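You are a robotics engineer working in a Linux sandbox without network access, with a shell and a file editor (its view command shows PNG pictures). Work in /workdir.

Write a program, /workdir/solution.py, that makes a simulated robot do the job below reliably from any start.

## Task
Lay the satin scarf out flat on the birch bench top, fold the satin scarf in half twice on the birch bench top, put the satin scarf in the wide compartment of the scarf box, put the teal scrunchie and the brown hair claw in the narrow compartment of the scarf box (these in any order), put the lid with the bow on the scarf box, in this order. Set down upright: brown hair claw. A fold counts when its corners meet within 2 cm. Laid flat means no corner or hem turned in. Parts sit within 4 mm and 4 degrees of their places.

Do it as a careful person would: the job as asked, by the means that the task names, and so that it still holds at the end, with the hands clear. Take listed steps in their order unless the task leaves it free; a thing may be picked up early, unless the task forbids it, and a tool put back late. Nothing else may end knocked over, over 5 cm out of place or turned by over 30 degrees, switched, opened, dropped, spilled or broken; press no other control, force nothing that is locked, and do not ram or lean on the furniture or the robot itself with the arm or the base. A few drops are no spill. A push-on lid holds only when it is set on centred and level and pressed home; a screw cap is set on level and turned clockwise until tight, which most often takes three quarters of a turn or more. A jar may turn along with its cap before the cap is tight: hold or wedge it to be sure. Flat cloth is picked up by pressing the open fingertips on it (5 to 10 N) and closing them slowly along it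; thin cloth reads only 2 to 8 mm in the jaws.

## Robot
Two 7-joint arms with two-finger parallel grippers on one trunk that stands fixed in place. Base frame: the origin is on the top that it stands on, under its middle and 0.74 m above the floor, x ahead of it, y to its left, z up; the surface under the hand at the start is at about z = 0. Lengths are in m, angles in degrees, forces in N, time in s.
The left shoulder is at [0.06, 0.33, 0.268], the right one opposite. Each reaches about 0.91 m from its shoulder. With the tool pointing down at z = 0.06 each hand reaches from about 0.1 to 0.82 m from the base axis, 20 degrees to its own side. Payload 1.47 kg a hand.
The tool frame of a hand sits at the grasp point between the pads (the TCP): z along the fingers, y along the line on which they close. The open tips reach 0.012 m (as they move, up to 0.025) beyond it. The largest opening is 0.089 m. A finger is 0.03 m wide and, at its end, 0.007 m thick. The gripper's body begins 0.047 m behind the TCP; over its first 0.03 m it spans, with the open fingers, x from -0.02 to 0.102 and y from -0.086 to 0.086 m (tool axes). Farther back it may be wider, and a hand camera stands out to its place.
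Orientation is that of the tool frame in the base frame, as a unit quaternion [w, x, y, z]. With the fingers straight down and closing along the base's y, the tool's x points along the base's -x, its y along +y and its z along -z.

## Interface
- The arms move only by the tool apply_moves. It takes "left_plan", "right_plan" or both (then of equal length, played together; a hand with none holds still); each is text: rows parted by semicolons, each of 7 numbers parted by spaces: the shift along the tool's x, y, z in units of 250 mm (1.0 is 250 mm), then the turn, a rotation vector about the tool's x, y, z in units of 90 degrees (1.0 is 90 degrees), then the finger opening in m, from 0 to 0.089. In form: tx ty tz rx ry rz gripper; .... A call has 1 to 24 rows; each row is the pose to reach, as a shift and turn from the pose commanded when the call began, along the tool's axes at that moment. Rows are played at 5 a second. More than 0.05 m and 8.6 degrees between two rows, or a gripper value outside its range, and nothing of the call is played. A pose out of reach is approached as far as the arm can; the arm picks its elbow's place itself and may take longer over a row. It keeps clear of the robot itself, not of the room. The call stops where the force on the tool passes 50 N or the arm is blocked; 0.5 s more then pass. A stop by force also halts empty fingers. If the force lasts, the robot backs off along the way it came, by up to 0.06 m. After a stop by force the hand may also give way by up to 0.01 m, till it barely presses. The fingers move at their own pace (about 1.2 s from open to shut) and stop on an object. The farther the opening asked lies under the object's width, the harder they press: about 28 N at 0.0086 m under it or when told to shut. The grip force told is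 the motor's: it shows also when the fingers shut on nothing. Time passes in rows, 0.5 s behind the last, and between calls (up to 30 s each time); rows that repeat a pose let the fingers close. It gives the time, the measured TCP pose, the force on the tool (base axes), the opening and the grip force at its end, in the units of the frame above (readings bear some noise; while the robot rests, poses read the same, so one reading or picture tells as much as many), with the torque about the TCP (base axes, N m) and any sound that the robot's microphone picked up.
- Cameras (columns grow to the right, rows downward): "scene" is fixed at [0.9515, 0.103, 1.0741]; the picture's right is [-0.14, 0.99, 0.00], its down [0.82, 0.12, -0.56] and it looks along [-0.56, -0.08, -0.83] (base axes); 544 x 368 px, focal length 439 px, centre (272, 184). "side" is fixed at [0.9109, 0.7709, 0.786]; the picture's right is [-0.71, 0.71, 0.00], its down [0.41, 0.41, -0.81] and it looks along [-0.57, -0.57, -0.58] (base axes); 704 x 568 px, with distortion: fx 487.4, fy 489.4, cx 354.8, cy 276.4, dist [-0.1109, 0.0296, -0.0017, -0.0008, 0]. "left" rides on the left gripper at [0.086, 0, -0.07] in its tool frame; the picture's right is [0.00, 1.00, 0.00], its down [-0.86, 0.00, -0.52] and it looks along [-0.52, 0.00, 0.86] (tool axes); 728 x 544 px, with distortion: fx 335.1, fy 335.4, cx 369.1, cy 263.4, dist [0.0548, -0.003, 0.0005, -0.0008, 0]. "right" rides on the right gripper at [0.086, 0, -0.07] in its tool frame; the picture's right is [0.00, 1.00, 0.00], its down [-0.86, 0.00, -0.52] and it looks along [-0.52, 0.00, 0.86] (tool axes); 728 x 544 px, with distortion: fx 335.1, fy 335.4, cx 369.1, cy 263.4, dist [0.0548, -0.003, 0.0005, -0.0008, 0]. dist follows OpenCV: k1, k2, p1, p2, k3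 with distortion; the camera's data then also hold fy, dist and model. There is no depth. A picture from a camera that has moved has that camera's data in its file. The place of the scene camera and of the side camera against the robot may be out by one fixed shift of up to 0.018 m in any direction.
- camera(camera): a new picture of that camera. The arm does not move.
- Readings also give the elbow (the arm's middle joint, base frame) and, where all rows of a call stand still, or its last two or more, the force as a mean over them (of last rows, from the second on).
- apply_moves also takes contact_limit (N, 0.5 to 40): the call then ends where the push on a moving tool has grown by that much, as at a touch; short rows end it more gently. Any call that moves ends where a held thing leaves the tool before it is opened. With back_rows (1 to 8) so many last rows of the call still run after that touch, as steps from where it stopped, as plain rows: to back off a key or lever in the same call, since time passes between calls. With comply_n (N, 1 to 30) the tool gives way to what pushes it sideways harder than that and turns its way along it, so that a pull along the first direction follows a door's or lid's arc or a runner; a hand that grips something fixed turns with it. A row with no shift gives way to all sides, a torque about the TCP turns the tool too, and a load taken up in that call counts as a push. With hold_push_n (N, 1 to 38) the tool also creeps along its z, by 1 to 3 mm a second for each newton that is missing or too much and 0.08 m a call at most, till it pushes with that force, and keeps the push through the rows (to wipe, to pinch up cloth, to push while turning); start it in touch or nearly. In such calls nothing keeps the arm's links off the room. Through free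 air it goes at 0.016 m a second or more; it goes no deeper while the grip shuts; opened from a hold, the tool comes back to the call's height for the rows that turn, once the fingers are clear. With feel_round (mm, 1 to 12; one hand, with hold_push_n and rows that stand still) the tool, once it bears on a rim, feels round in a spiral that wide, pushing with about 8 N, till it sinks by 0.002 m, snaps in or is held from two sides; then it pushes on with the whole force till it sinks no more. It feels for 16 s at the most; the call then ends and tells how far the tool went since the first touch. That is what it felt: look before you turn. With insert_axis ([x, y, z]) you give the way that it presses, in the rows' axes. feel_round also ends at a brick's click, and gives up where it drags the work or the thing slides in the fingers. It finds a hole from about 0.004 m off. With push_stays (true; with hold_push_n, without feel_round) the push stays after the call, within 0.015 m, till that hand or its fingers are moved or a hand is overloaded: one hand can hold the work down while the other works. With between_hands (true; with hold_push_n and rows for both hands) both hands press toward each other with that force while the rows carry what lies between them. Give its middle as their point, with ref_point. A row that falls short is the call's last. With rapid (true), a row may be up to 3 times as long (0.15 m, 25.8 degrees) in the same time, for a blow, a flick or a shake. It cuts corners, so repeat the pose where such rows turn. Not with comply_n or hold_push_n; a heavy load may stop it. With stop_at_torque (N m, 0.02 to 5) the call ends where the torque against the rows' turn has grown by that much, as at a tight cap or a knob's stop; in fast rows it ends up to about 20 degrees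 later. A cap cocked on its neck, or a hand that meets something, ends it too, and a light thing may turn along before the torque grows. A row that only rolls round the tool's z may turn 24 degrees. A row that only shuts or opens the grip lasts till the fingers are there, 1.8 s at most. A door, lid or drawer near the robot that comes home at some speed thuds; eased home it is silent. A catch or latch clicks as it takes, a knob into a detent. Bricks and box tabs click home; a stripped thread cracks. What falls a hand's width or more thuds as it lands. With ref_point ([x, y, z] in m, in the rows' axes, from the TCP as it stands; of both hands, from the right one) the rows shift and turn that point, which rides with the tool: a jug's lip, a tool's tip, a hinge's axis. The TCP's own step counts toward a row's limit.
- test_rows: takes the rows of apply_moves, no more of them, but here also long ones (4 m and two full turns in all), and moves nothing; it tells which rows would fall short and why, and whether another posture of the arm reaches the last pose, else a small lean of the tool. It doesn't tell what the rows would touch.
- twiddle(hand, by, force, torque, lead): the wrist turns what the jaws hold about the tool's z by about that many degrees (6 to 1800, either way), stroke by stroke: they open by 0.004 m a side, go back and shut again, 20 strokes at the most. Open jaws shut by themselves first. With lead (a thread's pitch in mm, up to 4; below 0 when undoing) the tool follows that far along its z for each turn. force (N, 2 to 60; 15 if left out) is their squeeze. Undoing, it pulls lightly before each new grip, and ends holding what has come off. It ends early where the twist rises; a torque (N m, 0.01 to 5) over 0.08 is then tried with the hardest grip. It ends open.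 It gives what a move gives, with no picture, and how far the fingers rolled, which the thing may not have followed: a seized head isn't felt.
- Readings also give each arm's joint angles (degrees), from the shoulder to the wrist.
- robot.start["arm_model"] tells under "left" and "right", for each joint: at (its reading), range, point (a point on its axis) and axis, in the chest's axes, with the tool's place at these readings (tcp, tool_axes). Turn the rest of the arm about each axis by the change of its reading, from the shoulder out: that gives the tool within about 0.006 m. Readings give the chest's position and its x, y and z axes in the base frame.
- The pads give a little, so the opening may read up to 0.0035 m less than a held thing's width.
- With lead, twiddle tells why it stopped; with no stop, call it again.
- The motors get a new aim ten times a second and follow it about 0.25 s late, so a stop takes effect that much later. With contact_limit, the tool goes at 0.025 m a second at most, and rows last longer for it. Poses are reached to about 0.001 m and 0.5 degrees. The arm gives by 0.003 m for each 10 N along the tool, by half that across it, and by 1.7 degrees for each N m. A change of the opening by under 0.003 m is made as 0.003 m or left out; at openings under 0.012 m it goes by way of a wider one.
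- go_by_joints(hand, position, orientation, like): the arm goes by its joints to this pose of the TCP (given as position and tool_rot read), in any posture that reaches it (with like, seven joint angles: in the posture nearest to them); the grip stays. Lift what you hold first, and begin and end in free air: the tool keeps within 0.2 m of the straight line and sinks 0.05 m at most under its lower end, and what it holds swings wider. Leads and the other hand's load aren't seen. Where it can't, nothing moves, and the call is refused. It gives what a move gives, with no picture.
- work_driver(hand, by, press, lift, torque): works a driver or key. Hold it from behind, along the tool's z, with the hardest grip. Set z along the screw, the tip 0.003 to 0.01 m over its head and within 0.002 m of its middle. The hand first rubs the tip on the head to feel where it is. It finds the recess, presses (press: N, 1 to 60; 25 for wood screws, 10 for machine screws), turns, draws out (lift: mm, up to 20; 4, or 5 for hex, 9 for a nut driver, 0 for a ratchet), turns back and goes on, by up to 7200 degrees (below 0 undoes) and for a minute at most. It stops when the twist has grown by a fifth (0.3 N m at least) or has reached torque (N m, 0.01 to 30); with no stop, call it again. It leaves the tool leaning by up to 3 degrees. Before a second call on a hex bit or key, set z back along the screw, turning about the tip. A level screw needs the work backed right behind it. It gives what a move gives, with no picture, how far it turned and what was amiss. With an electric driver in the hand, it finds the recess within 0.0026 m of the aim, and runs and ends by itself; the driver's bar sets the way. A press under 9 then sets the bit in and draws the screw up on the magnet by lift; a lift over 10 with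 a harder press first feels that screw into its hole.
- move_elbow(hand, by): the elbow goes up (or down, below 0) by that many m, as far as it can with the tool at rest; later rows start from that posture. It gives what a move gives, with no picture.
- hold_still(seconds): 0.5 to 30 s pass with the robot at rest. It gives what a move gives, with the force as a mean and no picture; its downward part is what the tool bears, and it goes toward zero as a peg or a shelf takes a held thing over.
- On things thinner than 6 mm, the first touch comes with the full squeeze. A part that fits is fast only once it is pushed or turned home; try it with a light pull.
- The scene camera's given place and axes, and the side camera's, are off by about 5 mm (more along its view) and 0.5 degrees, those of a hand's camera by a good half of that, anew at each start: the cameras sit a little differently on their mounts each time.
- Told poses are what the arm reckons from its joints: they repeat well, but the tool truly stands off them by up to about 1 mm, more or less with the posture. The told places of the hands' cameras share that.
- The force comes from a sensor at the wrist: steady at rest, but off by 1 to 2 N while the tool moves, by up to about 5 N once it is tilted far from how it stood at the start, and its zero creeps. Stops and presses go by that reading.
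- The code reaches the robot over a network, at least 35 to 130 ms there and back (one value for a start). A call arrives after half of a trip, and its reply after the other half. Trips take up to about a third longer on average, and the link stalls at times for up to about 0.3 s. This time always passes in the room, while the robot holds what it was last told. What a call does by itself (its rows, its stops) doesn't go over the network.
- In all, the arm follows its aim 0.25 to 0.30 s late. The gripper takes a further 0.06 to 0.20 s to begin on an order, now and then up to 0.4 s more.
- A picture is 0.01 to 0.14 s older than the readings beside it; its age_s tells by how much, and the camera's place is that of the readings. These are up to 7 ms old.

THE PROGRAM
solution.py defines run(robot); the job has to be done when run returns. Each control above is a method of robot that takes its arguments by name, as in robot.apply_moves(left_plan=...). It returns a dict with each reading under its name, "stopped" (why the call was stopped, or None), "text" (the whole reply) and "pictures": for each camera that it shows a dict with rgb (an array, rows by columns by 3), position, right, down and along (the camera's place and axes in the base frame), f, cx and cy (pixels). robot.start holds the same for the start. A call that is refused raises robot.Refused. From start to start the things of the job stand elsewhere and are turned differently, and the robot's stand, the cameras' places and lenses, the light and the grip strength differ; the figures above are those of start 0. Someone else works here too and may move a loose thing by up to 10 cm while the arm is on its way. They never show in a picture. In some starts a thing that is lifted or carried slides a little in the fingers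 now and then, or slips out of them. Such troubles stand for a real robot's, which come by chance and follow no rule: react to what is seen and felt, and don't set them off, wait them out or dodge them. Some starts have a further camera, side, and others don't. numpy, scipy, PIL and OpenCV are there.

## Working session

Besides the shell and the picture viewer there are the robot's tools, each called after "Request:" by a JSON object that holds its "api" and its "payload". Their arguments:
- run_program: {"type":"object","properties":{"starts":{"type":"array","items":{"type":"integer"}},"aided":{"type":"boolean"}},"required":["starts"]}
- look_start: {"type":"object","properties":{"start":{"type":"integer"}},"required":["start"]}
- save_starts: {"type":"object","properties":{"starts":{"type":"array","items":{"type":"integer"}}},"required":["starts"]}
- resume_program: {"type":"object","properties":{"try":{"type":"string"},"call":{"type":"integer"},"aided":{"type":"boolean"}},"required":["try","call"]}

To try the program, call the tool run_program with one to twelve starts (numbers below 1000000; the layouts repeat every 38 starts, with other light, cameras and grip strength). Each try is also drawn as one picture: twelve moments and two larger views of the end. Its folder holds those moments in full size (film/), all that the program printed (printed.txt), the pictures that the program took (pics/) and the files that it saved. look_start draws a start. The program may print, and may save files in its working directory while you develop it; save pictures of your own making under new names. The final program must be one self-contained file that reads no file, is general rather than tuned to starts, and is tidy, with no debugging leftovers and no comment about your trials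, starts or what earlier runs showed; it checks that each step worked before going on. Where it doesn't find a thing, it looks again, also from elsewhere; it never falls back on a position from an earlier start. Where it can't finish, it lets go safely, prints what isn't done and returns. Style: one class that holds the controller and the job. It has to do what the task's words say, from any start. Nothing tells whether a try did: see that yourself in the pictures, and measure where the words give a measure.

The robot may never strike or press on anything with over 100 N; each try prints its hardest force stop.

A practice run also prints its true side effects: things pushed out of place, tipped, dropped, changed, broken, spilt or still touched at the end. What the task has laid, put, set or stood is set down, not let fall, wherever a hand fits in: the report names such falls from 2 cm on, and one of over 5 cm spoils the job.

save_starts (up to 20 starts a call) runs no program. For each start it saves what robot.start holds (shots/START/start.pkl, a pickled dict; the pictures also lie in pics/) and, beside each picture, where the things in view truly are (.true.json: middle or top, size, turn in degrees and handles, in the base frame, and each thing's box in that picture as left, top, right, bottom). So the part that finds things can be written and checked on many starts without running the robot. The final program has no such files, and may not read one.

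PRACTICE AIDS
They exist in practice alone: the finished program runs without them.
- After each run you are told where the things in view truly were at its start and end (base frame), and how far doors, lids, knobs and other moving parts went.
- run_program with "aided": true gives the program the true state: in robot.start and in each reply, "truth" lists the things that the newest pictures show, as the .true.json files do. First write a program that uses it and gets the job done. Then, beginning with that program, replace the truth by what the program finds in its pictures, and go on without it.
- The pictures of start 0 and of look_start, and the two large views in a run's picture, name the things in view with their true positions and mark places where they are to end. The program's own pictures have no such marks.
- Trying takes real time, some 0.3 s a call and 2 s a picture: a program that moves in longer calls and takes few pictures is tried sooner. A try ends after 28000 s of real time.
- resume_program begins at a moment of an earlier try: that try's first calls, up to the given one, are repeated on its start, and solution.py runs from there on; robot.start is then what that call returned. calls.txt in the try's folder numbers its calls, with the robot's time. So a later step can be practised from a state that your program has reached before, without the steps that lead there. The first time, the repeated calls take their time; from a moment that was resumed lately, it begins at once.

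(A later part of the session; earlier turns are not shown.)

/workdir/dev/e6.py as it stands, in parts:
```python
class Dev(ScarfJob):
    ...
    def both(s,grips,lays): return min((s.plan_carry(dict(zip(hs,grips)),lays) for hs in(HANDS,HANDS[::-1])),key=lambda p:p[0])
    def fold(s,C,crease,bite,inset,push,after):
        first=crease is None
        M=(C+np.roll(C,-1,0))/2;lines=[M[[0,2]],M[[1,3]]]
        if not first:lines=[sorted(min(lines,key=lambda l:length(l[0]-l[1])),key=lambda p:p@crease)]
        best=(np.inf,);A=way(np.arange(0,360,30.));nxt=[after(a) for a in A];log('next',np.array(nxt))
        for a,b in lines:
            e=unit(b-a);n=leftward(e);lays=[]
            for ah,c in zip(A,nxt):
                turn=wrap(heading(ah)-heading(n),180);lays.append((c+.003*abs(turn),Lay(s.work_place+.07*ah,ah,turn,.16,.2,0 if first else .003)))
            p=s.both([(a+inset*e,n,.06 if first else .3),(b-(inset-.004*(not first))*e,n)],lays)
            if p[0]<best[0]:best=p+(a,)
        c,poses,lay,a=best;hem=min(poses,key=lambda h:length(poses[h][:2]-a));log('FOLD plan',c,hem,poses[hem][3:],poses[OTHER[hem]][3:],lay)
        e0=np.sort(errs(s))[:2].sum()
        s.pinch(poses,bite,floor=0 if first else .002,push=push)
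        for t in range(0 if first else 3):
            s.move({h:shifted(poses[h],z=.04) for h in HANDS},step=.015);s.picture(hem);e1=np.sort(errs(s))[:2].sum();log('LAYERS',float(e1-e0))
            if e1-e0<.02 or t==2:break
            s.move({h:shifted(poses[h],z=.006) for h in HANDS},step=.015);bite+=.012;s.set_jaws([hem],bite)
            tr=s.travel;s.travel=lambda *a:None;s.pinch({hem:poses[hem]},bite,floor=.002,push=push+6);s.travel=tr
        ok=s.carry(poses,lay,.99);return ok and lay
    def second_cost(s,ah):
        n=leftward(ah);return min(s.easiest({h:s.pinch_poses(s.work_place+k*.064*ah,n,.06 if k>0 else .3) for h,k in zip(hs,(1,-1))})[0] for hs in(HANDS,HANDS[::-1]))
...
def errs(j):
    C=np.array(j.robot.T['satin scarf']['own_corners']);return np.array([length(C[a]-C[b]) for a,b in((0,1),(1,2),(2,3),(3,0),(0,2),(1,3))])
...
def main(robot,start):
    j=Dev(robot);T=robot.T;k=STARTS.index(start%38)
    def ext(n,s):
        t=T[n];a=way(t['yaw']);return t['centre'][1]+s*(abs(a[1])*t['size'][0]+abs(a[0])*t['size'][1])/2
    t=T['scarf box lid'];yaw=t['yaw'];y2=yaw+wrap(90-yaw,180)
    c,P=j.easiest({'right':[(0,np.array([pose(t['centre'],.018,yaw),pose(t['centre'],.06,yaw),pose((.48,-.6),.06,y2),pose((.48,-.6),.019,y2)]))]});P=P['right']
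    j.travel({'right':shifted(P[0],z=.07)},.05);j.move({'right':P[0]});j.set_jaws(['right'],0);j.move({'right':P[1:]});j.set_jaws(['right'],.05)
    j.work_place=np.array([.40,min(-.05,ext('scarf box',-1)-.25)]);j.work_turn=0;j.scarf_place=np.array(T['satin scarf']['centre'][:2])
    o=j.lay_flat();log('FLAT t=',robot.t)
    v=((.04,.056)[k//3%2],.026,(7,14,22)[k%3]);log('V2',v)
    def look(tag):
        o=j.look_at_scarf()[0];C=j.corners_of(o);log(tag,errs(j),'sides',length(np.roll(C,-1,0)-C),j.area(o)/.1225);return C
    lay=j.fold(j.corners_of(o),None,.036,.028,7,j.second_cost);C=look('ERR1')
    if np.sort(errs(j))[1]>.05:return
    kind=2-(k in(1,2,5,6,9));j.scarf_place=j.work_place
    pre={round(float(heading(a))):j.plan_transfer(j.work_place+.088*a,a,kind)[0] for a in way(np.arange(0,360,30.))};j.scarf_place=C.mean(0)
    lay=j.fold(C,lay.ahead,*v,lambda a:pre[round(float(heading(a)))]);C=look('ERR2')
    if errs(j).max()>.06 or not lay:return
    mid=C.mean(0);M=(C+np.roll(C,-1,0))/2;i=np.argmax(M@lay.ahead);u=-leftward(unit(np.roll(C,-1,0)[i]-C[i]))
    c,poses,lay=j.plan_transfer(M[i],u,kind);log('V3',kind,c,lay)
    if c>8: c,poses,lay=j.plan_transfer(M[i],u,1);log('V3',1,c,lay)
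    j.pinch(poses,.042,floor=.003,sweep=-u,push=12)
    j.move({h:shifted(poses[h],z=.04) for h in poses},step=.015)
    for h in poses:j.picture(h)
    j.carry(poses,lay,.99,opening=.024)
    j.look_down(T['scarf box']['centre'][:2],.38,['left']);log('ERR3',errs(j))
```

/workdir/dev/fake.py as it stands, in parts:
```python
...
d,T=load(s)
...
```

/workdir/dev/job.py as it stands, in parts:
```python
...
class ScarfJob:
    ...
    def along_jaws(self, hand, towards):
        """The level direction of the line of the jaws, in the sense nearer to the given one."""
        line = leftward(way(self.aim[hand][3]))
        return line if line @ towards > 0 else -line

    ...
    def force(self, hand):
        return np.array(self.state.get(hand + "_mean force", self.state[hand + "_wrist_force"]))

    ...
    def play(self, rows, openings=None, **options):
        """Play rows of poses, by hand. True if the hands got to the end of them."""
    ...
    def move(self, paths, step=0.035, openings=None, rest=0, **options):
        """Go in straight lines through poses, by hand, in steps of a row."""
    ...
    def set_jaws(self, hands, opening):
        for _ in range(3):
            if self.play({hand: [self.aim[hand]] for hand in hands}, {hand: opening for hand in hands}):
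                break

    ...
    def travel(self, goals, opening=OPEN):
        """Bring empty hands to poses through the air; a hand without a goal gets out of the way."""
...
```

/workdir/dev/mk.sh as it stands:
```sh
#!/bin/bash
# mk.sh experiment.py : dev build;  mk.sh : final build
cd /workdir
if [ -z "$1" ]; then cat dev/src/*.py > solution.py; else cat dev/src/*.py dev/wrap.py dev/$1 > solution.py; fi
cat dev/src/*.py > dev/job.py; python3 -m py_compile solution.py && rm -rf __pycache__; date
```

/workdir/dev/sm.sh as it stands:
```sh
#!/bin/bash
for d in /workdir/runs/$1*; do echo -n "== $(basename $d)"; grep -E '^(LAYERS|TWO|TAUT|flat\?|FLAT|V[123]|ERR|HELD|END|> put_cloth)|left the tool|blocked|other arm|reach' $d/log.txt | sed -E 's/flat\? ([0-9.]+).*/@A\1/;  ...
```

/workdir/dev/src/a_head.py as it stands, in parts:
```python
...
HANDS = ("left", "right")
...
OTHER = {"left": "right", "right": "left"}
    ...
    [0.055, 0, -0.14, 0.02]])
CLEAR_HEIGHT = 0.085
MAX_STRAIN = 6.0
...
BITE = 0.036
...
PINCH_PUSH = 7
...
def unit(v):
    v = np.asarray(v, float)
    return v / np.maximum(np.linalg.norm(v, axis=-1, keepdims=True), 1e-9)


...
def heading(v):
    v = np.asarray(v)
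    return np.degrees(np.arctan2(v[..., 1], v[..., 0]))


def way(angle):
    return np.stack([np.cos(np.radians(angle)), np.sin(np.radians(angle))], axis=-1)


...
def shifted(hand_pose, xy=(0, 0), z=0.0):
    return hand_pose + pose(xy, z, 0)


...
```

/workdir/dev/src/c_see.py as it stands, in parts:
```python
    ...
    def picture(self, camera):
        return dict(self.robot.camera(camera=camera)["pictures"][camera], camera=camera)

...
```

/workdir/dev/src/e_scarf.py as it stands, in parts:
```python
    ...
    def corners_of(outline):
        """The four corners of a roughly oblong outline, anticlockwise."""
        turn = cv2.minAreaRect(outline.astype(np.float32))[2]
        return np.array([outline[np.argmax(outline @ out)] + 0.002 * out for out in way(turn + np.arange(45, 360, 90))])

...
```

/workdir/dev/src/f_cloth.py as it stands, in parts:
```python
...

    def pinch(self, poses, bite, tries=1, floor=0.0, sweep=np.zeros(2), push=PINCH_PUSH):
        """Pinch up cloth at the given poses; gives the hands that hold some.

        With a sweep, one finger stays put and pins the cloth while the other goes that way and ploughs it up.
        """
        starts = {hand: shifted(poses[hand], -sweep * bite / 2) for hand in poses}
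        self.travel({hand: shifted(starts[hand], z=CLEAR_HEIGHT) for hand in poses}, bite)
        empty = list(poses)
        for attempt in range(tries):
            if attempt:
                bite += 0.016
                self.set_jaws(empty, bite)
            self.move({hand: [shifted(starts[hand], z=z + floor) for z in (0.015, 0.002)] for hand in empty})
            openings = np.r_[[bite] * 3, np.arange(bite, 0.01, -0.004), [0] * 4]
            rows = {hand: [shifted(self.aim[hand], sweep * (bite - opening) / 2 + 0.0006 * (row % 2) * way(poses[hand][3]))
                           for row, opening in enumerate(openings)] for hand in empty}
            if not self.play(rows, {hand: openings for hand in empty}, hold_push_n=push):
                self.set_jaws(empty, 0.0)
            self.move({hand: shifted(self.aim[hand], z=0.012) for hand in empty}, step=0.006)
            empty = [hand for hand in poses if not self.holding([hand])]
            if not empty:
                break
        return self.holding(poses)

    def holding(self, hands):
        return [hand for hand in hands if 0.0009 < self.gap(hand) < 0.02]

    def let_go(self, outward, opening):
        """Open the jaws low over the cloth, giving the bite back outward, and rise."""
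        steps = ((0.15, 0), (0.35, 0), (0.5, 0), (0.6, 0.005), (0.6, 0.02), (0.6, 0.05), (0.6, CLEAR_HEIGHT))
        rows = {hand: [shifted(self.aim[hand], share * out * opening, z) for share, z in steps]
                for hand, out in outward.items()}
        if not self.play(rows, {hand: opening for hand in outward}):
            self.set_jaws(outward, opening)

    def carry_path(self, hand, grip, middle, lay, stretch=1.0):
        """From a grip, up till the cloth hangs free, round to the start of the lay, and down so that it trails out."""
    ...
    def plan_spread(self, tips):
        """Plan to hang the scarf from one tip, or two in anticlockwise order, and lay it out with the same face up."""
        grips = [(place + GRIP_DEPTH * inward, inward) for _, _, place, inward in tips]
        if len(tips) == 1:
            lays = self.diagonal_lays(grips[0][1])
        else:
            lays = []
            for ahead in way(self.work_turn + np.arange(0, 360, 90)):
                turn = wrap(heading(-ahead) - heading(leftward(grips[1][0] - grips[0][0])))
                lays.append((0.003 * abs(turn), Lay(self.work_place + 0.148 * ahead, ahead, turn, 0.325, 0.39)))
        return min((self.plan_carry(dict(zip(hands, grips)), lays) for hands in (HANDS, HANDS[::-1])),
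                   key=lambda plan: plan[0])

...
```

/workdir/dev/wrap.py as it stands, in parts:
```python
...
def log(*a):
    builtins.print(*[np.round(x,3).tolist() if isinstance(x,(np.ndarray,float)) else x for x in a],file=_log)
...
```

View /workdir/dev/m.png

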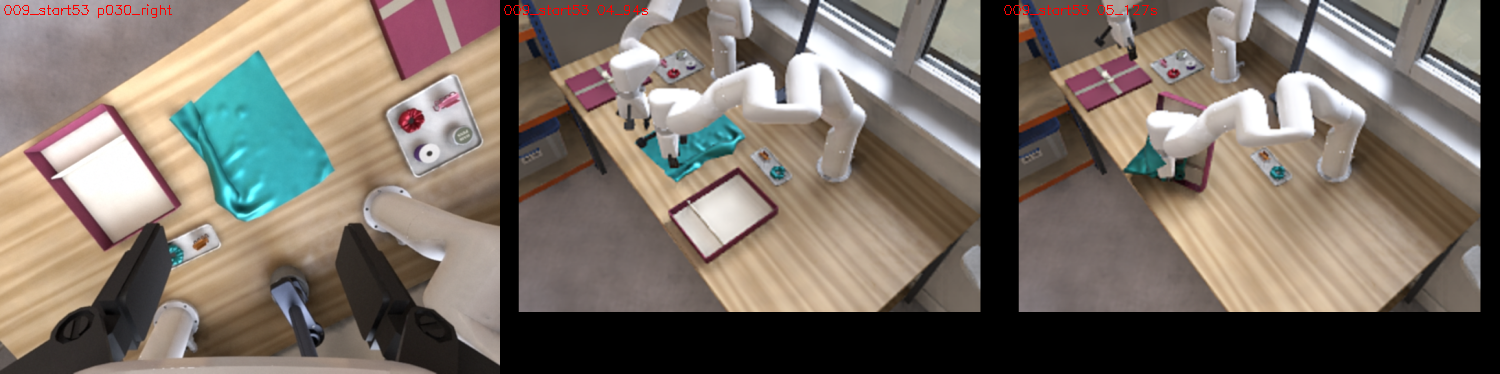

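```bash
cd /workdir/dev && python3 - <<'E'
p='src/f_cloth.py';s=open(p).read()
a=s.index('    def pinch(self');b=s.index('    def holding')
s=s[:a]+'''    def press_down(self, poses, push):
        """Set the fingertips on a surface with a given force. False if the surface is not where it should be."""
        self.move({hand: shifted(poses[hand], z=0.015) for hand in poses})
        unloaded = {hand: self.force(hand)[2] for hand in poses}
        self.move({hand: shifted(poses[hand], z=-GIVE * push) for hand in poses}, step=0.005, contact_limit=push + 4)
        for _ in range(4):
            missing = {hand: push + unloaded[hand] - self.force(hand)[2] for hand in poses}
            if max(map(abs, missing.values())) < 2:
                break
            self.move({hand: shifted(self.aim[hand], z=-GIVE * missing[hand]) for hand in poses})
        return max(missing.values()) < push - 1

    def pinch(self, poses, bite, tries=1, floor=0.0, sweep=np.zeros(2), push=PINCH_PUSH):
        """Pinch up cloth at the given poses; gives the hands that hold some.

        With a sweep, one finger stays put and pins the cloth while the other goes that way and ploughs it up.
        """
        starts = {hand: shifted(poses[hand], -sweep * bite / 2, floor) for hand in poses}
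        self.travel({hand: shifted(starts[hand], z=CLEAR_HEIGHT) for hand in poses}, bite)
        empty = list(poses)
        for attempt in range(tries):
            if attempt:
                bite += 0.016
                self.set_jaws(empty, bite)
            self.press_down({hand: starts[hand] for hand in empty}, push)
            openings = np.r_[np.arange(bite - 0.004, 0.01, -0.004), 0, 0]
            rows = {hand: [shifted(self.aim[hand], sweep * (bite - opening) / 2, 0.01 * (bite - opening))
                           for opening in openings] for hand in empty}
            if not self.play(rows, {hand: openings for hand in empty}):
                self.set_jaws(empty, 0.0)
            self.move({hand: shifted(self.aim[hand], z=0.014) for hand in empty}, step=0.007)
            empty = [hand for hand in poses if not self.holding([hand])]
            if not empty:
                break
        return self.holding(poses)

'''+s[b:]
s=s.replace("0.325, 0.39)","0.325, 0.42)")
open(p,'w').write(s)
p='src/a_head.py';s=open(p).read()
s=s.replace("CLEAR_HEIGHT =","GIVE = 0.0003\nCLEAR_HEIGHT =");open(p,'w').write(s)
s=open('e6.py').read()
a=s.index("        e0=np.sort");b=s.index('    def second_cost')
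s=s[:a]+'''        s.pinch(poses,bite,floor=0 if first else .001,push=push)
        if len(s.holding(HANDS))<2:
            s.set_jaws(HANDS,.04);return None
        a0=way(heading(lay.ahead)-lay.turn);mid=np.mean([p[:2] for p in poses.values()],0);C0=np.array(s.robot.T['satin scarf']['own_corners'])
        I=np.argsort(C0[:,:2]@a0);e0=unit(poses[hem][:2]-mid)
        if first:I=np.argsort(10*(C0[:,:2]@e0>mid@e0)+C0[:,:2]@a0);s.tops=I[[0,2]]
        else:I=[*sorted(I[:2],key=lambda i:i not in s.tops),*sorted(I[2:],key=lambda i:i in s.tops)]
        def snap(tag,ah=lay.ahead,h=hem):
            s.picture(h);C=np.array(s.robot.T['satin scarf']['own_corners'])[I];m=np.mean([s.aim[h][:3] for h in HANDS],0);e=unit(s.aim[hem][:2]-m[:2]);f=lambda v:np.int32(np.round(v*1e3)).tolist()
            log('SNAP',tag,f((m-C)[:,:2]@ah),f((C-m)[:,:2]@e),f((m-C)[:,2]) if m[2]>.1 else '')
        s.move({h:shifted(poses[h],z=.04) for h in HANDS},step=.015);snap('lift',a0);s.picture(OTHER[hem])
        P={h:s.carry_path(h,poses[h],mid,lay,1.0) for h in HANDS}
        def go(pts,**k): s.move({h:[np.r_[P[h][-1,:2]+x*lay.ahead,z,P[h][-1,3:]] for x,z in pts] for h in HANDS},**k)
        s.move({h:P[h][1:4] for h in HANDS});go([(-.19,.19)],rest=4);snap('hang')
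        if first:
            go([(-.12,.14),(-.02,.03),(.02,.008)],step=.02);snap('F1')
        else:
            go([(-.145,.133),(-.08,.075),(-.028,.028),(0,.012)]);snap('old')
            go([(.06,.012)],step=.015);snap('+drag')
            go([(-.05,.19),(-.22,.18)],rest=4);go([(-.2,.16),(-.06,.125),(.06,.012)],step=.018);snap('shallow')
            go([(-.05,.19),(-.22,.18)],rest=4);go([(-.2,.16),(-.14,.14),(-.05,.05),(.0,.05),(.06,.012)],step=.045);snap('fast')
            go([(-.05,.19),(-.22,.18)],rest=4);go([(-.2,.16),(-.18,.14),(-.06,.02),(-.05,.09),(.06,.01)],step=.025);snap('twice')
        s.let_go({h:s.along_jaws(h,lay.ahead) for h in HANDS},BITE);s.scarf_place=s.work_place;return lay
'''+s[b:]
s=s.replace("p=s.both([(a+inset*e,n,.06 if first else .3)","p=s.both([(a+inset*e,n,.3)")
a=s.index("    v=((.04,.056)");b=s.index("    def look(tag)")
s=s[:a]+"    v=((.028,.034)[k%2],(.032,.038)[k//2%2]);log('V2',v)\n"+s[b:]
a=s.index("    lay=j.fold(j.corners_of(o)")
s=s[:a]+'''    lay=j.fold(j.corners_of(o),None,v[0],.028,7,j.second_cost);C=look('ERR1')
    if not lay: lay=j.fold(C,None,.038,.028,7,j.second_cost);C=look('ERR1')
    if np.sort(errs(j))[1]>.05:return
    crease=lay.ahead
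    lay=j.fold(C,crease,v[1],.026,8,lambda a:0);C=look('ERR2')
    if not lay: lay=j.fold(C,crease,.04,.026,8,lambda a:0);C=look('ERR2')
'''
open('e7.py','w').write(s)
E
sed -i 's/(LAYERS|/(SNAP|/; s/s\/^V\/@V\/;/s\/^V\/@V\/; s\/^SNAP\/@\/;/' sm.sh; ./mk.sh e7.py; python3 fake.py 18 | grep -v '^   !' | sed -E 's/array|np.float64//g' | tail -12 | cut -c1-100
```

```text
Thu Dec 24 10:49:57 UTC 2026
next [0, 0, 0, 0, 0, 0, 0, 0, 0, 0, 0, 0]
FOLD plan 1.518 right [-90.0, 0.0, 0.0] [90.0, 0.0, 0.0] Lay(end=([ 0.33      , -0.13285161]), ahead
HELD 2.0/0 2.0/0
SNAP lift [19, 36, -125, -215] [-76, -213, -203, -110] 
SNAP hang [-101, -84, -245, -335] [-78, -215, -205, -112] [190, 190, 190, 186]
SNAP old [89, 106, -55, -145] [-78, -215, -205, -112] 
SNAP +drag [149, 166, 5, -85] [-78, -215, -205, -112] 
SNAP shallow [149, 166, 5, -85] [-78, -215, -205, -112] 
SNAP fast [149, 166, 5, -85] [-78, -215, -205, -112] 
SNAP twice [149, 166, 5, -85] [-78, -215, -205, -112] 
ERR2 [0.0, 0.0, 0.0, 0.0, 0.0, 0.0] sides [0.179, 0.179, 0.179, 0.179] 0.253
END t=103 wall=1
```

Request:
{"api": "run_program", "payload": {"starts": [79,86,94,95,103,104,108,111,85,87], "aided": true}}

```text
start 79: the program ran to its end; ended at 257 s after 113 calls; force stops 0; side effects: none; picture: runs/010_start79/film.png
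truly, at the start (base frame, m): satin scarf middle [0.363, -0.017, 0.021], its own corners [[0.391, -0.078, 0.0], [0.435, 0.042, 0.0], [0.256, 0.061, 0.001], [0.25, -0.114, 0.0]], 29% lying open; birch bench top top [0.238, -0.03, 0.0], turned 90.0 degrees; wide compartment of the scarf box top [0.46, 0.335, 0.004], turned 90.0 degrees; teal scrunchie middle [0.241, 0.27, 0.014], its own corners [[0.251, 0.296, 0.015], [0.213, 0.275, 0.013], [0.24, 0.241, 0.013], [0.269, 0.277, 0.014]], 71% lying open; narrow compartment of the scarf box top [0.603, 0.335, 0.004], turned 90.0 degrees; brown hair claw middle [0.18, 0.212, 0.019], turned -129.0 degrees; scarf box middle [0.497, 0.335, 0.021], turned 90.0 degrees; scarf box lid middle [0.477, -0.421, 0.021], turned -85.0 degrees; small dish middle [0.21, 0.241, 0.005], turned -137.0 degrees
truly, at the end (base frame, m): satin scarf middle [0.358, -0.082, 0.012], its own corners [[0.206, -0.069, 0.003], [0.37, -0.132, 0.006], [0.361, -0.155, 0.0], [0.538, -0.18, 0.001]], 31% lying open; birch bench top top [0.238, -0.03, 0.0], turned 90.0 degrees; wide compartment of the scarf box top [0.46, 0.335, 0.004], turned 90.0 degrees; teal scrunchie middle [0.241, 0.27, 0.014], its own corners [[0.251, 0.296, 0.015], [0.213, 0.275, 0.013], [0.24, 0.241, 0.013], [0.269, 0.277, 0.014]], 71% lying open; narrow compartment of the scarf box top [0.603, 0.335, 0.004], turned 90.0 degrees; brown hair claw middle [0.18, 0.212, 0.019], turned -129.0 degrees; scarf box middle [0.497, 0.335, 0.021], turned 90.0 degrees; scarf box lid middle [0.48, -0.6, 0.021], turned -90.0 degrees; small dish middle [0.21, 0.241, 0.005], turned -137.0 degrees

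start 86: the program ran to its end; ended at 247 s after 104 calls; force stops 0; side effects: none; picture: runs/010_start86/film.png
truly, at the start (base frame, m): satin scarf middle [0.338, -0.074, 0.018], its own corners [[0.413, -0.152, 0.0], [0.434, 0.006, 0.001], [0.229, -0.042, 0.0], [0.281, -0.208, 0.0]], 36% lying open; birch bench top top [0.238, -0.03, 0.0], turned 90.0 degrees; wide compartment of the scarf box top [0.454, 0.218, 0.004], turned 91.0 degrees; teal scrunchie middle [0.253, 0.177, 0.014], its own corners [[0.28, 0.172, 0.015], [0.252, 0.206, 0.013], [0.225, 0.172, 0.013], [0.266, 0.151, 0.014]], 70% lying open; narrow compartment of the scarf box top [0.597, 0.219, 0.004], turned 91.0 degrees; brown hair claw middle [0.183, 0.224, 0.019], turned 153.0 degrees; scarf box middle [0.491, 0.218, 0.021], turned 91.0 degrees; scarf box lid middle [0.478, -0.446, 0.021], turned -84.0 degrees; small dish middle [0.218, 0.201, 0.005], turned 145.0 degrees
truly, at the end (base frame, m): satin scarf middle [0.378, -0.073, 0.007], its own corners [[0.361, -0.222, 0.0], [0.38, -0.229, 0.003], [0.555, -0.038, 0.0], [0.427, 0.027, 0.0]], 38% lying open; birch bench top top [0.238, -0.03, 0.0], turned 90.0 degrees; wide compartment of the scarf box top [0.454, 0.218, 0.004], turned 91.0 degrees; teal scrunchie middle [0.253, 0.177, 0.014], its own corners [[0.28, 0.172, 0.015], [0.252, 0.206, 0.013], [0.225, 0.172, 0.013], [0.266, 0.151, 0.014]], 70% lying open; narrow compartment of the scarf box top [0.597, 0.219, 0.004], turned 91.0 degrees; brown hair claw middle [0.183, 0.224, 0.019], turned 153.0 degrees; scarf box middle [0.491, 0.218, 0.021], turned 91.0 degrees; scarf box lid middle [0.541, -0.376, 0.021], turned -87.0 degrees; small dish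 middle [0.218, 0.201, 0.005], turned 145.0 degrees

start 94: the program ran to its end; ended at 262 s after 111 calls; force stops 0; side effects: none; picture: runs/010_start94/film.png
truly, at the start (base frame, m): satin scarf middle [0.357, 0.028, 0.021], its own corners [[0.419, -0.055, 0.0], [0.436, 0.081, 0.0], [0.275, 0.072, 0.0], [0.185, -0.021, 0.004]], 27% lying open; birch bench top top [0.238, -0.03, 0.0], turned 90.0 degrees; wide compartment of the scarf box top [0.512, 0.232, 0.004], turned -94.0 degrees; teal scrunchie middle [0.209, 0.261, 0.014], its own corners [[0.186, 0.278, 0.015], [0.195, 0.235, 0.013], [0.235, 0.252, 0.013], [0.209, 0.29, 0.014]], 72% lying open; narrow compartment of the scarf box top [0.369, 0.241, 0.004], turned -94.0 degrees; brown hair claw middle [0.246, 0.186, 0.019], turned -56.0 degrees; scarf box middle [0.475, 0.234, 0.021], turned -94.0 degrees; scarf box lid middle [0.47, -0.458, 0.021], turned -158.0 degrees; small dish middle [0.227, 0.223, 0.005], turned -64.0 degrees
truly, at the end (base frame, m): satin scarf middle [0.333, -0.161, 0.006], its own corners [[0.467, -0.085, 0.001], [0.452, -0.095, 0.0], [0.301, -0.288, 0.0], [0.388, -0.302, 0.0]], 37% lying open; birch bench top top [0.238, -0.03, 0.0], turned 90.0 degrees; wide compartment of the scarf box top [0.512, 0.232, 0.004], turned -94.0 degrees; teal scrunchie middle [0.209, 0.261, 0.014], its own corners [[0.186, 0.278, 0.015], [0.195, 0.235, 0.013], [0.235, 0.252, 0.013], [0.209, 0.29, 0.014]], 72% lying open; narrow compartment of the scarf box top [0.369, 0.241, 0.004], turned -94.0 degrees; brown hair claw middle [0.246, 0.186, 0.019], turned -56.0 degrees; scarf box middle [0.475, 0.234, 0.021], turned -94.0 degrees; scarf box lid middle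 [0.477, -0.558, 0.021], turned -111.0 degrees; small dish middle [0.227, 0.223, 0.005], turned -64.0 degrees
truly, parts that move: left window handle turns from 0 (shut) to 90 (open) degrees: 0 at the start, 0 to 0 on the way, 0 at the end

start 95: the program ran to its end; ended at 247 s after 97 calls; force stops 0; side effects: none; picture: runs/010_start95/film.png
truly, at the start (base frame, m): satin scarf middle [0.321, -0.002, 0.017], its own corners [[0.407, -0.091, 0.002], [0.422, 0.046, 0.0], [0.202, 0.047, 0.0], [0.212, -0.162, 0.0]], 44% lying open; birch bench top top [0.238, -0.03, 0.0], turned 90.0 degrees; wide compartment of the scarf box top [0.525, 0.305, 0.004], turned -178.0 degrees; teal scrunchie middle [0.203, 0.325, 0.014], its own corners [[0.184, 0.346, 0.015], [0.186, 0.302, 0.013], [0.228, 0.312, 0.013], [0.208, 0.354, 0.014]], 73% lying open; narrow compartment of the scarf box top [0.521, 0.448, 0.004], turned -178.0 degrees; brown hair claw middle [0.228, 0.245, 0.019], turned -65.0 degrees; scarf box middle [0.524, 0.342, 0.021], turned -178.0 degrees; scarf box lid middle [0.482, -0.437, 0.021], turned -169.0 degrees; small dish middle [0.215, 0.285, 0.005], turned -73.0 degrees
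truly, at the end (base frame, m): satin scarf middle [0.403, -0.117, 0.003], its own corners [[0.488, -0.037, 0.0], [0.474, -0.023, 0.003], [0.472, -0.025, 0.002], [0.486, -0.028, 0.003]], 26% lying open; birch bench top top [0.238, -0.03, 0.0], turned 90.0 degrees; wide compartment of the scarf box top [0.525, 0.305, 0.004], turned -178.0 degrees; teal scrunchie middle [0.203, 0.325, 0.014], its own corners [[0.184, 0.346, 0.015], [0.186, 0.302, 0.013], [0.228, 0.312, 0.013], [0.208, 0.354, 0.014]], 73% lying open; narrow compartment of the scarf box top [0.521, 0.448, 0.004], turned -178.0 degrees; brown hair claw middle [0.228, 0.245, 0.019], turned -65.0 degrees; scarf box middle [0.524, 0.342, 0.021], turned -178.0 degrees; scarf box lid middle [0.48, -0.6, 0.021], turned -90.0 degrees; small dish middle [0.215, 0.285, 0.005], turned -73.0 degrees
truly, parts that move: teal postal box right side turns from 90 (shut) to 0 (open) degrees: 0 at the start, 0 to 0 on the way, 0 at the end

start 103: the program ran to its end; ended at 374 s after 142 calls; force stops 0; side effects: none; picture: runs/010_start103/film.png
truly, at the start (base frame, m): satin scarf middle [0.367, -0.107, 0.017], its own corners [[0.437, -0.137, 0.0], [0.477, -0.033, 0.0], [0.238, -0.069, 0.0], [0.257, -0.214, 0.0]], 40% lying open; birch bench top top [0.238, -0.03, 0.0], turned 90.0 degrees; wide compartment of the scarf box top [0.435, 0.28, 0.004], turned 98.0 degrees; teal scrunchie middle [0.198, 0.23, 0.014], its own corners [[0.201, 0.202, 0.015], [0.226, 0.238, 0.013], [0.186, 0.255, 0.013], [0.177, 0.21, 0.014]], 72% lying open; narrow compartment of the scarf box top [0.577, 0.299, 0.004], turned 98.0 degrees; brown hair claw middle [0.226, 0.309, 0.019], turned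 78.0 degrees; scarf box middle [0.472, 0.285, 0.021], turned 98.0 degrees; scarf box lid middle [0.476, -0.423, 0.021], turned -16.0 degrees; small dish middle [0.212, 0.27, 0.005], turned 70.0 degrees
truly, at the end (base frame, m): satin scarf middle [0.472, -0.114, 0.01], its own corners [[0.488, -0.132, 0.0], [0.512, 0.039, 0.0], [0.325, -0.109, 0.003], [0.333, -0.106, 0.0]], 33% lying open; birch bench top top [0.238, -0.03, 0.0], turned 90.0 degrees; wide compartment of the scarf box top [0.435, 0.28, 0.004], turned 98.0 degrees; teal scrunchie middle [0.198, 0.23, 0.014], its own corners [[0.201, 0.202, 0.015], [0.226, 0.238, 0.013], [0.186, 0.255, 0.013], [0.177, 0.21, 0.014]], 72% lying open; narrow compartment of the scarf box top [0.577, 0.299, 0.004], turned 98.0 degrees; brown hair claw middle [0.226, 0.309, 0.019], turned 78.0 degrees; scarf box middle [0.472, 0.285, 0.021], turned 98.0 degrees; scarf box lid middle [0.48, -0.6, 0.021], turned -90.0 degrees; small dish middle [0.212, 0.27, 0.005], turned 70.0 degrees
truly, parts that move: teal postal box right front ear turns from 90 (shut) to 0 (open) degrees: -0 at the start, -0 to -0 on the way, -0 at the end; teal postal box right side turns from 90 (shut) to 0 (open) degrees: 0 at the start, 0 to 0 on the way, 0 at the end

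start 104: the program ran to its end; ended at 218 s after 95 calls; force stops 0; side effects: none; picture: runs/010_start104/film.png
truly, at the start (base frame, m): satin scarf middle [0.391, 0.024, 0.02], its own corners [[0.419, -0.066, 0.0], [0.495, 0.056, 0.001], [0.32, 0.15, 0.003], [0.21, -0.007, 0.0]], 31% lying open; birch bench top top [0.238, -0.03, 0.0], turned 90.0 degrees; wide compartment of the scarf box top [0.443, 0.262, 0.004], turned 82.0 degrees; teal scrunchie middle [0.239, 0.146, 0.014], its own corners [[0.262, 0.13, 0.015], [0.25, 0.172, 0.013], [0.211, 0.153, 0.013], [0.24, 0.117, 0.014]], 73% lying open; narrow compartment of the scarf box top [0.585, 0.242, 0.004], turned 82.0 degrees; brown hair claw middle [0.196, 0.218, 0.019], turned 129.0 degrees; scarf box middle [0.48, 0.257, 0.021], turned 82.0 degrees; scarf box lid middle [0.469, -0.451, 0.021], turned -175.0 degrees; small dish middle [0.217, 0.182, 0.005], turned 121.0 degrees
truly, at the end (base frame, m): satin scarf middle [0.38, -0.055, 0.006], its own corners [[0.537, -0.053, 0.0], [0.413, 0.015, 0.0], [0.37, -0.188, 0.0], [0.372, -0.204, 0.003]], 36% lying open; birch bench top top [0.238, -0.03, 0.0], turned 90.0 degrees; wide compartment of the scarf box top [0.443, 0.262, 0.004], turned 82.0 degrees; teal scrunchie middle [0.239, 0.146, 0.014], its own corners [[0.262, 0.13, 0.015], [0.25, 0.172, 0.013], [0.211, 0.153, 0.013], [0.24, 0.117, 0.014]], 73% lying open; narrow compartment of the scarf box top [0.585, 0.242, 0.004], turned 82.0 degrees; brown hair claw middle [0.196, 0.218, 0.019], turned 129.0 degrees; scarf box middle [0.48, 0.257, 0.021], turned 82.0 degrees; scarf box lid middle [0.469, -0.461, 0.021], turned -178.0 degrees; red scrunchie middle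 [0.24, -0.464, 0.014], its own corners [[0.263, -0.48, 0.014], [0.26, -0.444, 0.013], [0.216, -0.447, 0.013], [0.217, -0.48, 0.014]], 71% lying open; pink hair claw middle [0.24, -0.546, 0.019], turned 90.0 degrees; order tray middle [0.195, -0.505, 0.006], turned 90.0 degrees; ribbon reel middle [0.15, -0.464, 0.015], turned 90.0 degrees; hair pin tin middle [0.15, -0.546, 0.014], turned 90.0 degrees

start 108: the program ran to its end; ended at 197 s after 87 calls; force stops 0; side effects: none; picture: runs/010_start108/film.png
truly, at the start (base frame, m): satin scarf middle [0.397, 0.011, 0.021], its own corners [[0.437, -0.054, 0.0], [0.471, 0.065, 0.0], [0.323, 0.058, 0.0], [0.255, -0.093, 0.0]], 30% lying open; birch bench top top [0.238, -0.03, 0.0], turned 90.0 degrees; wide compartment of the scarf box top [0.451, 0.233, 0.004], turned 91.0 degrees; teal scrunchie middle [0.236, 0.232, 0.014], its own corners [[0.236, 0.204, 0.015], [0.265, 0.238, 0.013], [0.227, 0.259, 0.013], [0.213, 0.215, 0.014]], 72% lying open; narrow compartment of the scarf box top [0.595, 0.235, 0.004], turned 91.0 degrees; brown hair claw middle [0.273, 0.308, 0.019], turned 72.0 degrees; scarf box middle [0.488, 0.234, 0.021], turned 91.0 degrees; scarf box lid middle [0.48, -0.419, 0.021], turned -30.0 degrees; small dish middle [0.254, 0.27, 0.005], turned 64.0 degrees
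truly, at the end (base frame, m): satin scarf middle [0.343, -0.093, 0.005], its own corners [[0.452, -0.12, 0.0], [0.464, -0.055, 0.001], [0.442, -0.008, 0.0], [0.411, -0.125, 0.0]], 31% lying open; birch bench top top [0.238, -0.03, 0.0], turned 90.0 degrees; wide compartment of the scarf box top [0.451, 0.233, 0.004], turned 91.0 degrees; teal scrunchie middle [0.236, 0.232, 0.014], its own corners [[0.236, 0.204, 0.015], [0.265, 0.238, 0.013], [0.227, 0.259, 0.013], [0.213, 0.215, 0.014]], 72% lying open; narrow compartment of the scarf box top [0.595, 0.235, 0.004], turned 91.0 degrees; brown hair claw middle [0.273, 0.308, 0.019], turned 72.0 degrees; scarf box middle [0.488, 0.234, 0.021], turned 91.0 degrees; scarf box lid middle [0.479, -0.6, 0.021], turned -90.0 degrees; small dish middle [0.254, 0.27, 0.005], turned 64.0 degrees

start 111: the program ran to its end; ended at 213 s after 88 calls; force stops 0; side effects: none; picture: runs/010_start111/film.png
truly, at the start (base frame, m): satin scarf middle [0.375, -0.025, 0.018], its own corners [[0.445, -0.121, 0.0], [0.43, 0.035, 0.0], [0.278, 0.025, 0.0], [0.301, -0.148, 0.0]], 38% lying open; birch bench top top [0.238, -0.03, 0.0], turned 90.0 degrees; wide compartment of the scarf box top [0.448, 0.267, 0.004], turned 96.0 degrees; teal scrunchie middle [0.227, 0.164, 0.014], its own corners [[0.244, 0.142, 0.015], [0.247, 0.186, 0.013], [0.204, 0.18, 0.013], [0.219, 0.137, 0.014]], 73% lying open; narrow compartment of the scarf box top [0.591, 0.282, 0.004], turned 96.0 degrees; brown hair claw middle [0.212, 0.247, 0.019], turned 109.0 degrees; scarf box middle [0.485, 0.271, 0.021], turned 96.0 degrees; scarf box lid middle [0.483, -0.401, 0.021], turned 0.0 degrees; small dish middle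 [0.219, 0.206, 0.005], turned 101.0 degrees
truly, at the end (base frame, m): satin scarf middle [0.355, -0.121, 0.008], its own corners [[0.401, 0.014, 0.0], [0.393, -0.23, 0.001], [0.474, -0.074, 0.0], [0.432, -0.021, 0.0]], 34% lying open; birch bench top top [0.238, -0.03, 0.0], turned 90.0 degrees; wide compartment of the scarf box top [0.448, 0.267, 0.004], turned 96.0 degrees; teal scrunchie middle [0.227, 0.164, 0.014], its own corners [[0.244, 0.142, 0.015], [0.247, 0.186, 0.013], [0.204, 0.18, 0.013], [0.219, 0.137, 0.014]], 73% lying open; narrow compartment of the scarf box top [0.591, 0.282, 0.004], turned 96.0 degrees; brown hair claw middle [0.212, 0.247, 0.019], turned 109.0 degrees; scarf box middle [0.485, 0.271, 0.021], turned 96.0 degrees; scarf box lid middle [0.481, -0.601, 0.021], turned -90.0 degrees; small dish middle [0.219, 0.206, 0.005], turned 101.0 degrees
truly, parts that move: teal postal box inner wall turns from 90 (shut) to 0 (open) degrees: 0 at the start, 0 to 0 on the way, 0 at the end; teal postal box front wall turns from 90 (shut) to 0 (open) degrees: -0 at the start, -0 to -0 on the way, -0 at the end; teal postal box right front ear turns from 90 (shut) to 0 (open) degrees: -0 at the start, -0 to -0 on the way, -0 at the end; teal postal box right side turns from 90 (shut) to 0 (open) degrees: 0 at the start, 0 to 0 on the way, 0 at the end

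start 85: the program ran to its end; ended at 242 s after 107 calls; force stops 0; side effects: none; picture: runs/010_start85/film.png
truly, at the start (base frame, m): satin scarf middle [0.381, -0.076, 0.019], its own corners [[0.419, -0.139, 0.0], [0.445, 0.002, 0.0], [0.285, 0.046, 0.004], [0.313, -0.186, 0.0]], 30% lying open; birch bench top top [0.238, -0.03, 0.0], turned 90.0 degrees; wide compartment of the scarf box top [0.443, 0.296, 0.004], turned 80.0 degrees; teal scrunchie middle [0.222, 0.204, 0.014], its own corners [[0.225, 0.176, 0.015], [0.25, 0.212, 0.013], [0.21, 0.23, 0.013], [0.201, 0.184, 0.014]], 71% lying open; narrow compartment of the scarf box top [0.585, 0.271, 0.004], turned 80.0 degrees; brown hair claw middle [0.251, 0.283, 0.019], turned 78.0 degrees; scarf box middle [0.48, 0.29, 0.021], turned 80.0 degrees; scarf box lid middle [0.488, -0.352, 0.021], turned 13.0 degrees; small dish middle [0.237, 0.244, 0.005], turned 70.0 degrees
truly, at the end (base frame, m): satin scarf middle [0.448, -0.128, 0.005], its own corners [[0.385, -0.055, 0.0], [0.385, -0.019, 0.0], [0.319, -0.12, 0.006], [0.327, -0.12, 0.0]], 32% lying open; birch bench top top [0.238, -0.03, 0.0], turned 90.0 degrees; wide compartment of the scarf box top [0.443, 0.296, 0.004], turned 80.0 degrees; teal scrunchie middle [0.222, 0.204, 0.014], its own corners [[0.225, 0.176, 0.015], [0.25, 0.212, 0.013], [0.21, 0.23, 0.013], [0.201, 0.184, 0.014]], 71% lying open; narrow compartment of the scarf box top [0.585, 0.271, 0.004], turned 80.0 degrees; brown hair claw middle [0.251, 0.283, 0.019], turned 78.0 degrees; scarf box middle [0.48, 0.29, 0.021], turned 80.0 degrees; scarf box lid middle [0.479, -0.6, 0.021], turned 90.0 degrees; red scrunchie middle [0.24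, -0.464, 0.014], its own corners [[0.263, -0.48, 0.014], [0.26, -0.444, 0.013], [0.216, -0.447, 0.013], [0.217, -0.48, 0.014]], 71% lying open; pink hair claw middle [0.24, -0.546, 0.019], turned 90.0 degrees; order tray middle [0.195, -0.505, 0.006], turned 90.0 degrees; ribbon reel middle [0.15, -0.464, 0.015], turned 90.0 degrees; hair pin tin middle [0.15, -0.546, 0.014], turned 90.0 degrees
truly, parts that move: teal postal box right front ear turns from 90 (shut) to 0 (open) degrees: -0 at the start, -0 to -0 on the way, -0 at the end; teal postal box right side turns from 90 (shut) to 0 (open) degrees: 0 at the start, 0 to 0 on the way, 0 at the end

start 87: the program ran to its end; ended at 366 s after 152 calls; force stops 0; side effects: none; picture: runs/010_start87/film.png
truly, at the start (base frame, m): satin scarf middle [0.315, -0.034, 0.018], its own corners [[0.351, -0.116, 0.0], [0.41, 0.004, 0.0], [0.243, 0.04, 0.0], [0.183, -0.134, 0.0]], 32% lying open; birch bench top top [0.238, -0.03, 0.0], turned 90.0 degrees; wide compartment of the scarf box top [0.533, 0.393, 0.004], turned 6.0 degrees; teal scrunchie middle [0.275, 0.151, 0.014], its own corners [[0.287, 0.125, 0.015], [0.299, 0.167, 0.013], [0.256, 0.171, 0.013], [0.261, 0.125, 0.014]], 71% lying open; narrow compartment of the scarf box top [0.548, 0.25, 0.004], turned 6.0 degrees; brown hair claw middle [0.278, 0.235, 0.019], turned 96.0 degrees; scarf box middle [0.537, 0.356, 0.021], turned 6.0 degrees; scarf box lid middle [0.49, -0.434, 0.021], turned -12.0 degrees; small dish middle [0.276, 0.193, 0.005], turned 88.0 degrees
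truly, at the end (base frame, m): satin scarf middle [0.346, -0.004, 0.004], its own corners [[0.368, -0.12, 0.0], [0.395, -0.119, 0.002], [0.376, -0.111, 0.001], [0.421, -0.089, 0.0]], 28% lying open; birch bench top top [0.238, -0.03, 0.0], turned 90.0 degrees; wide compartment of the scarf box top [0.533, 0.393, 0.004], turned 6.0 degrees; teal scrunchie middle [0.297, 0.188, 0.014], its own corners [[0.318, 0.169, 0.015], [0.313, 0.212, 0.013], [0.271, 0.199, 0.013], [0.294, 0.159, 0.014]], 71% lying open; narrow compartment of the scarf box top [0.548, 0.25, 0.004], turned 6.0 degrees; brown hair claw middle [0.289, 0.265, 0.019], turned 99.0 degrees; scarf box middle [0.537, 0.356, 0.021], turned 6.0 degrees; scarf box lid middle [0.48, -0.601, 0.021], turned -90.0 degrees; small dish middle [0.289, 0.224, 0.005], turned 91.0 degrees
```

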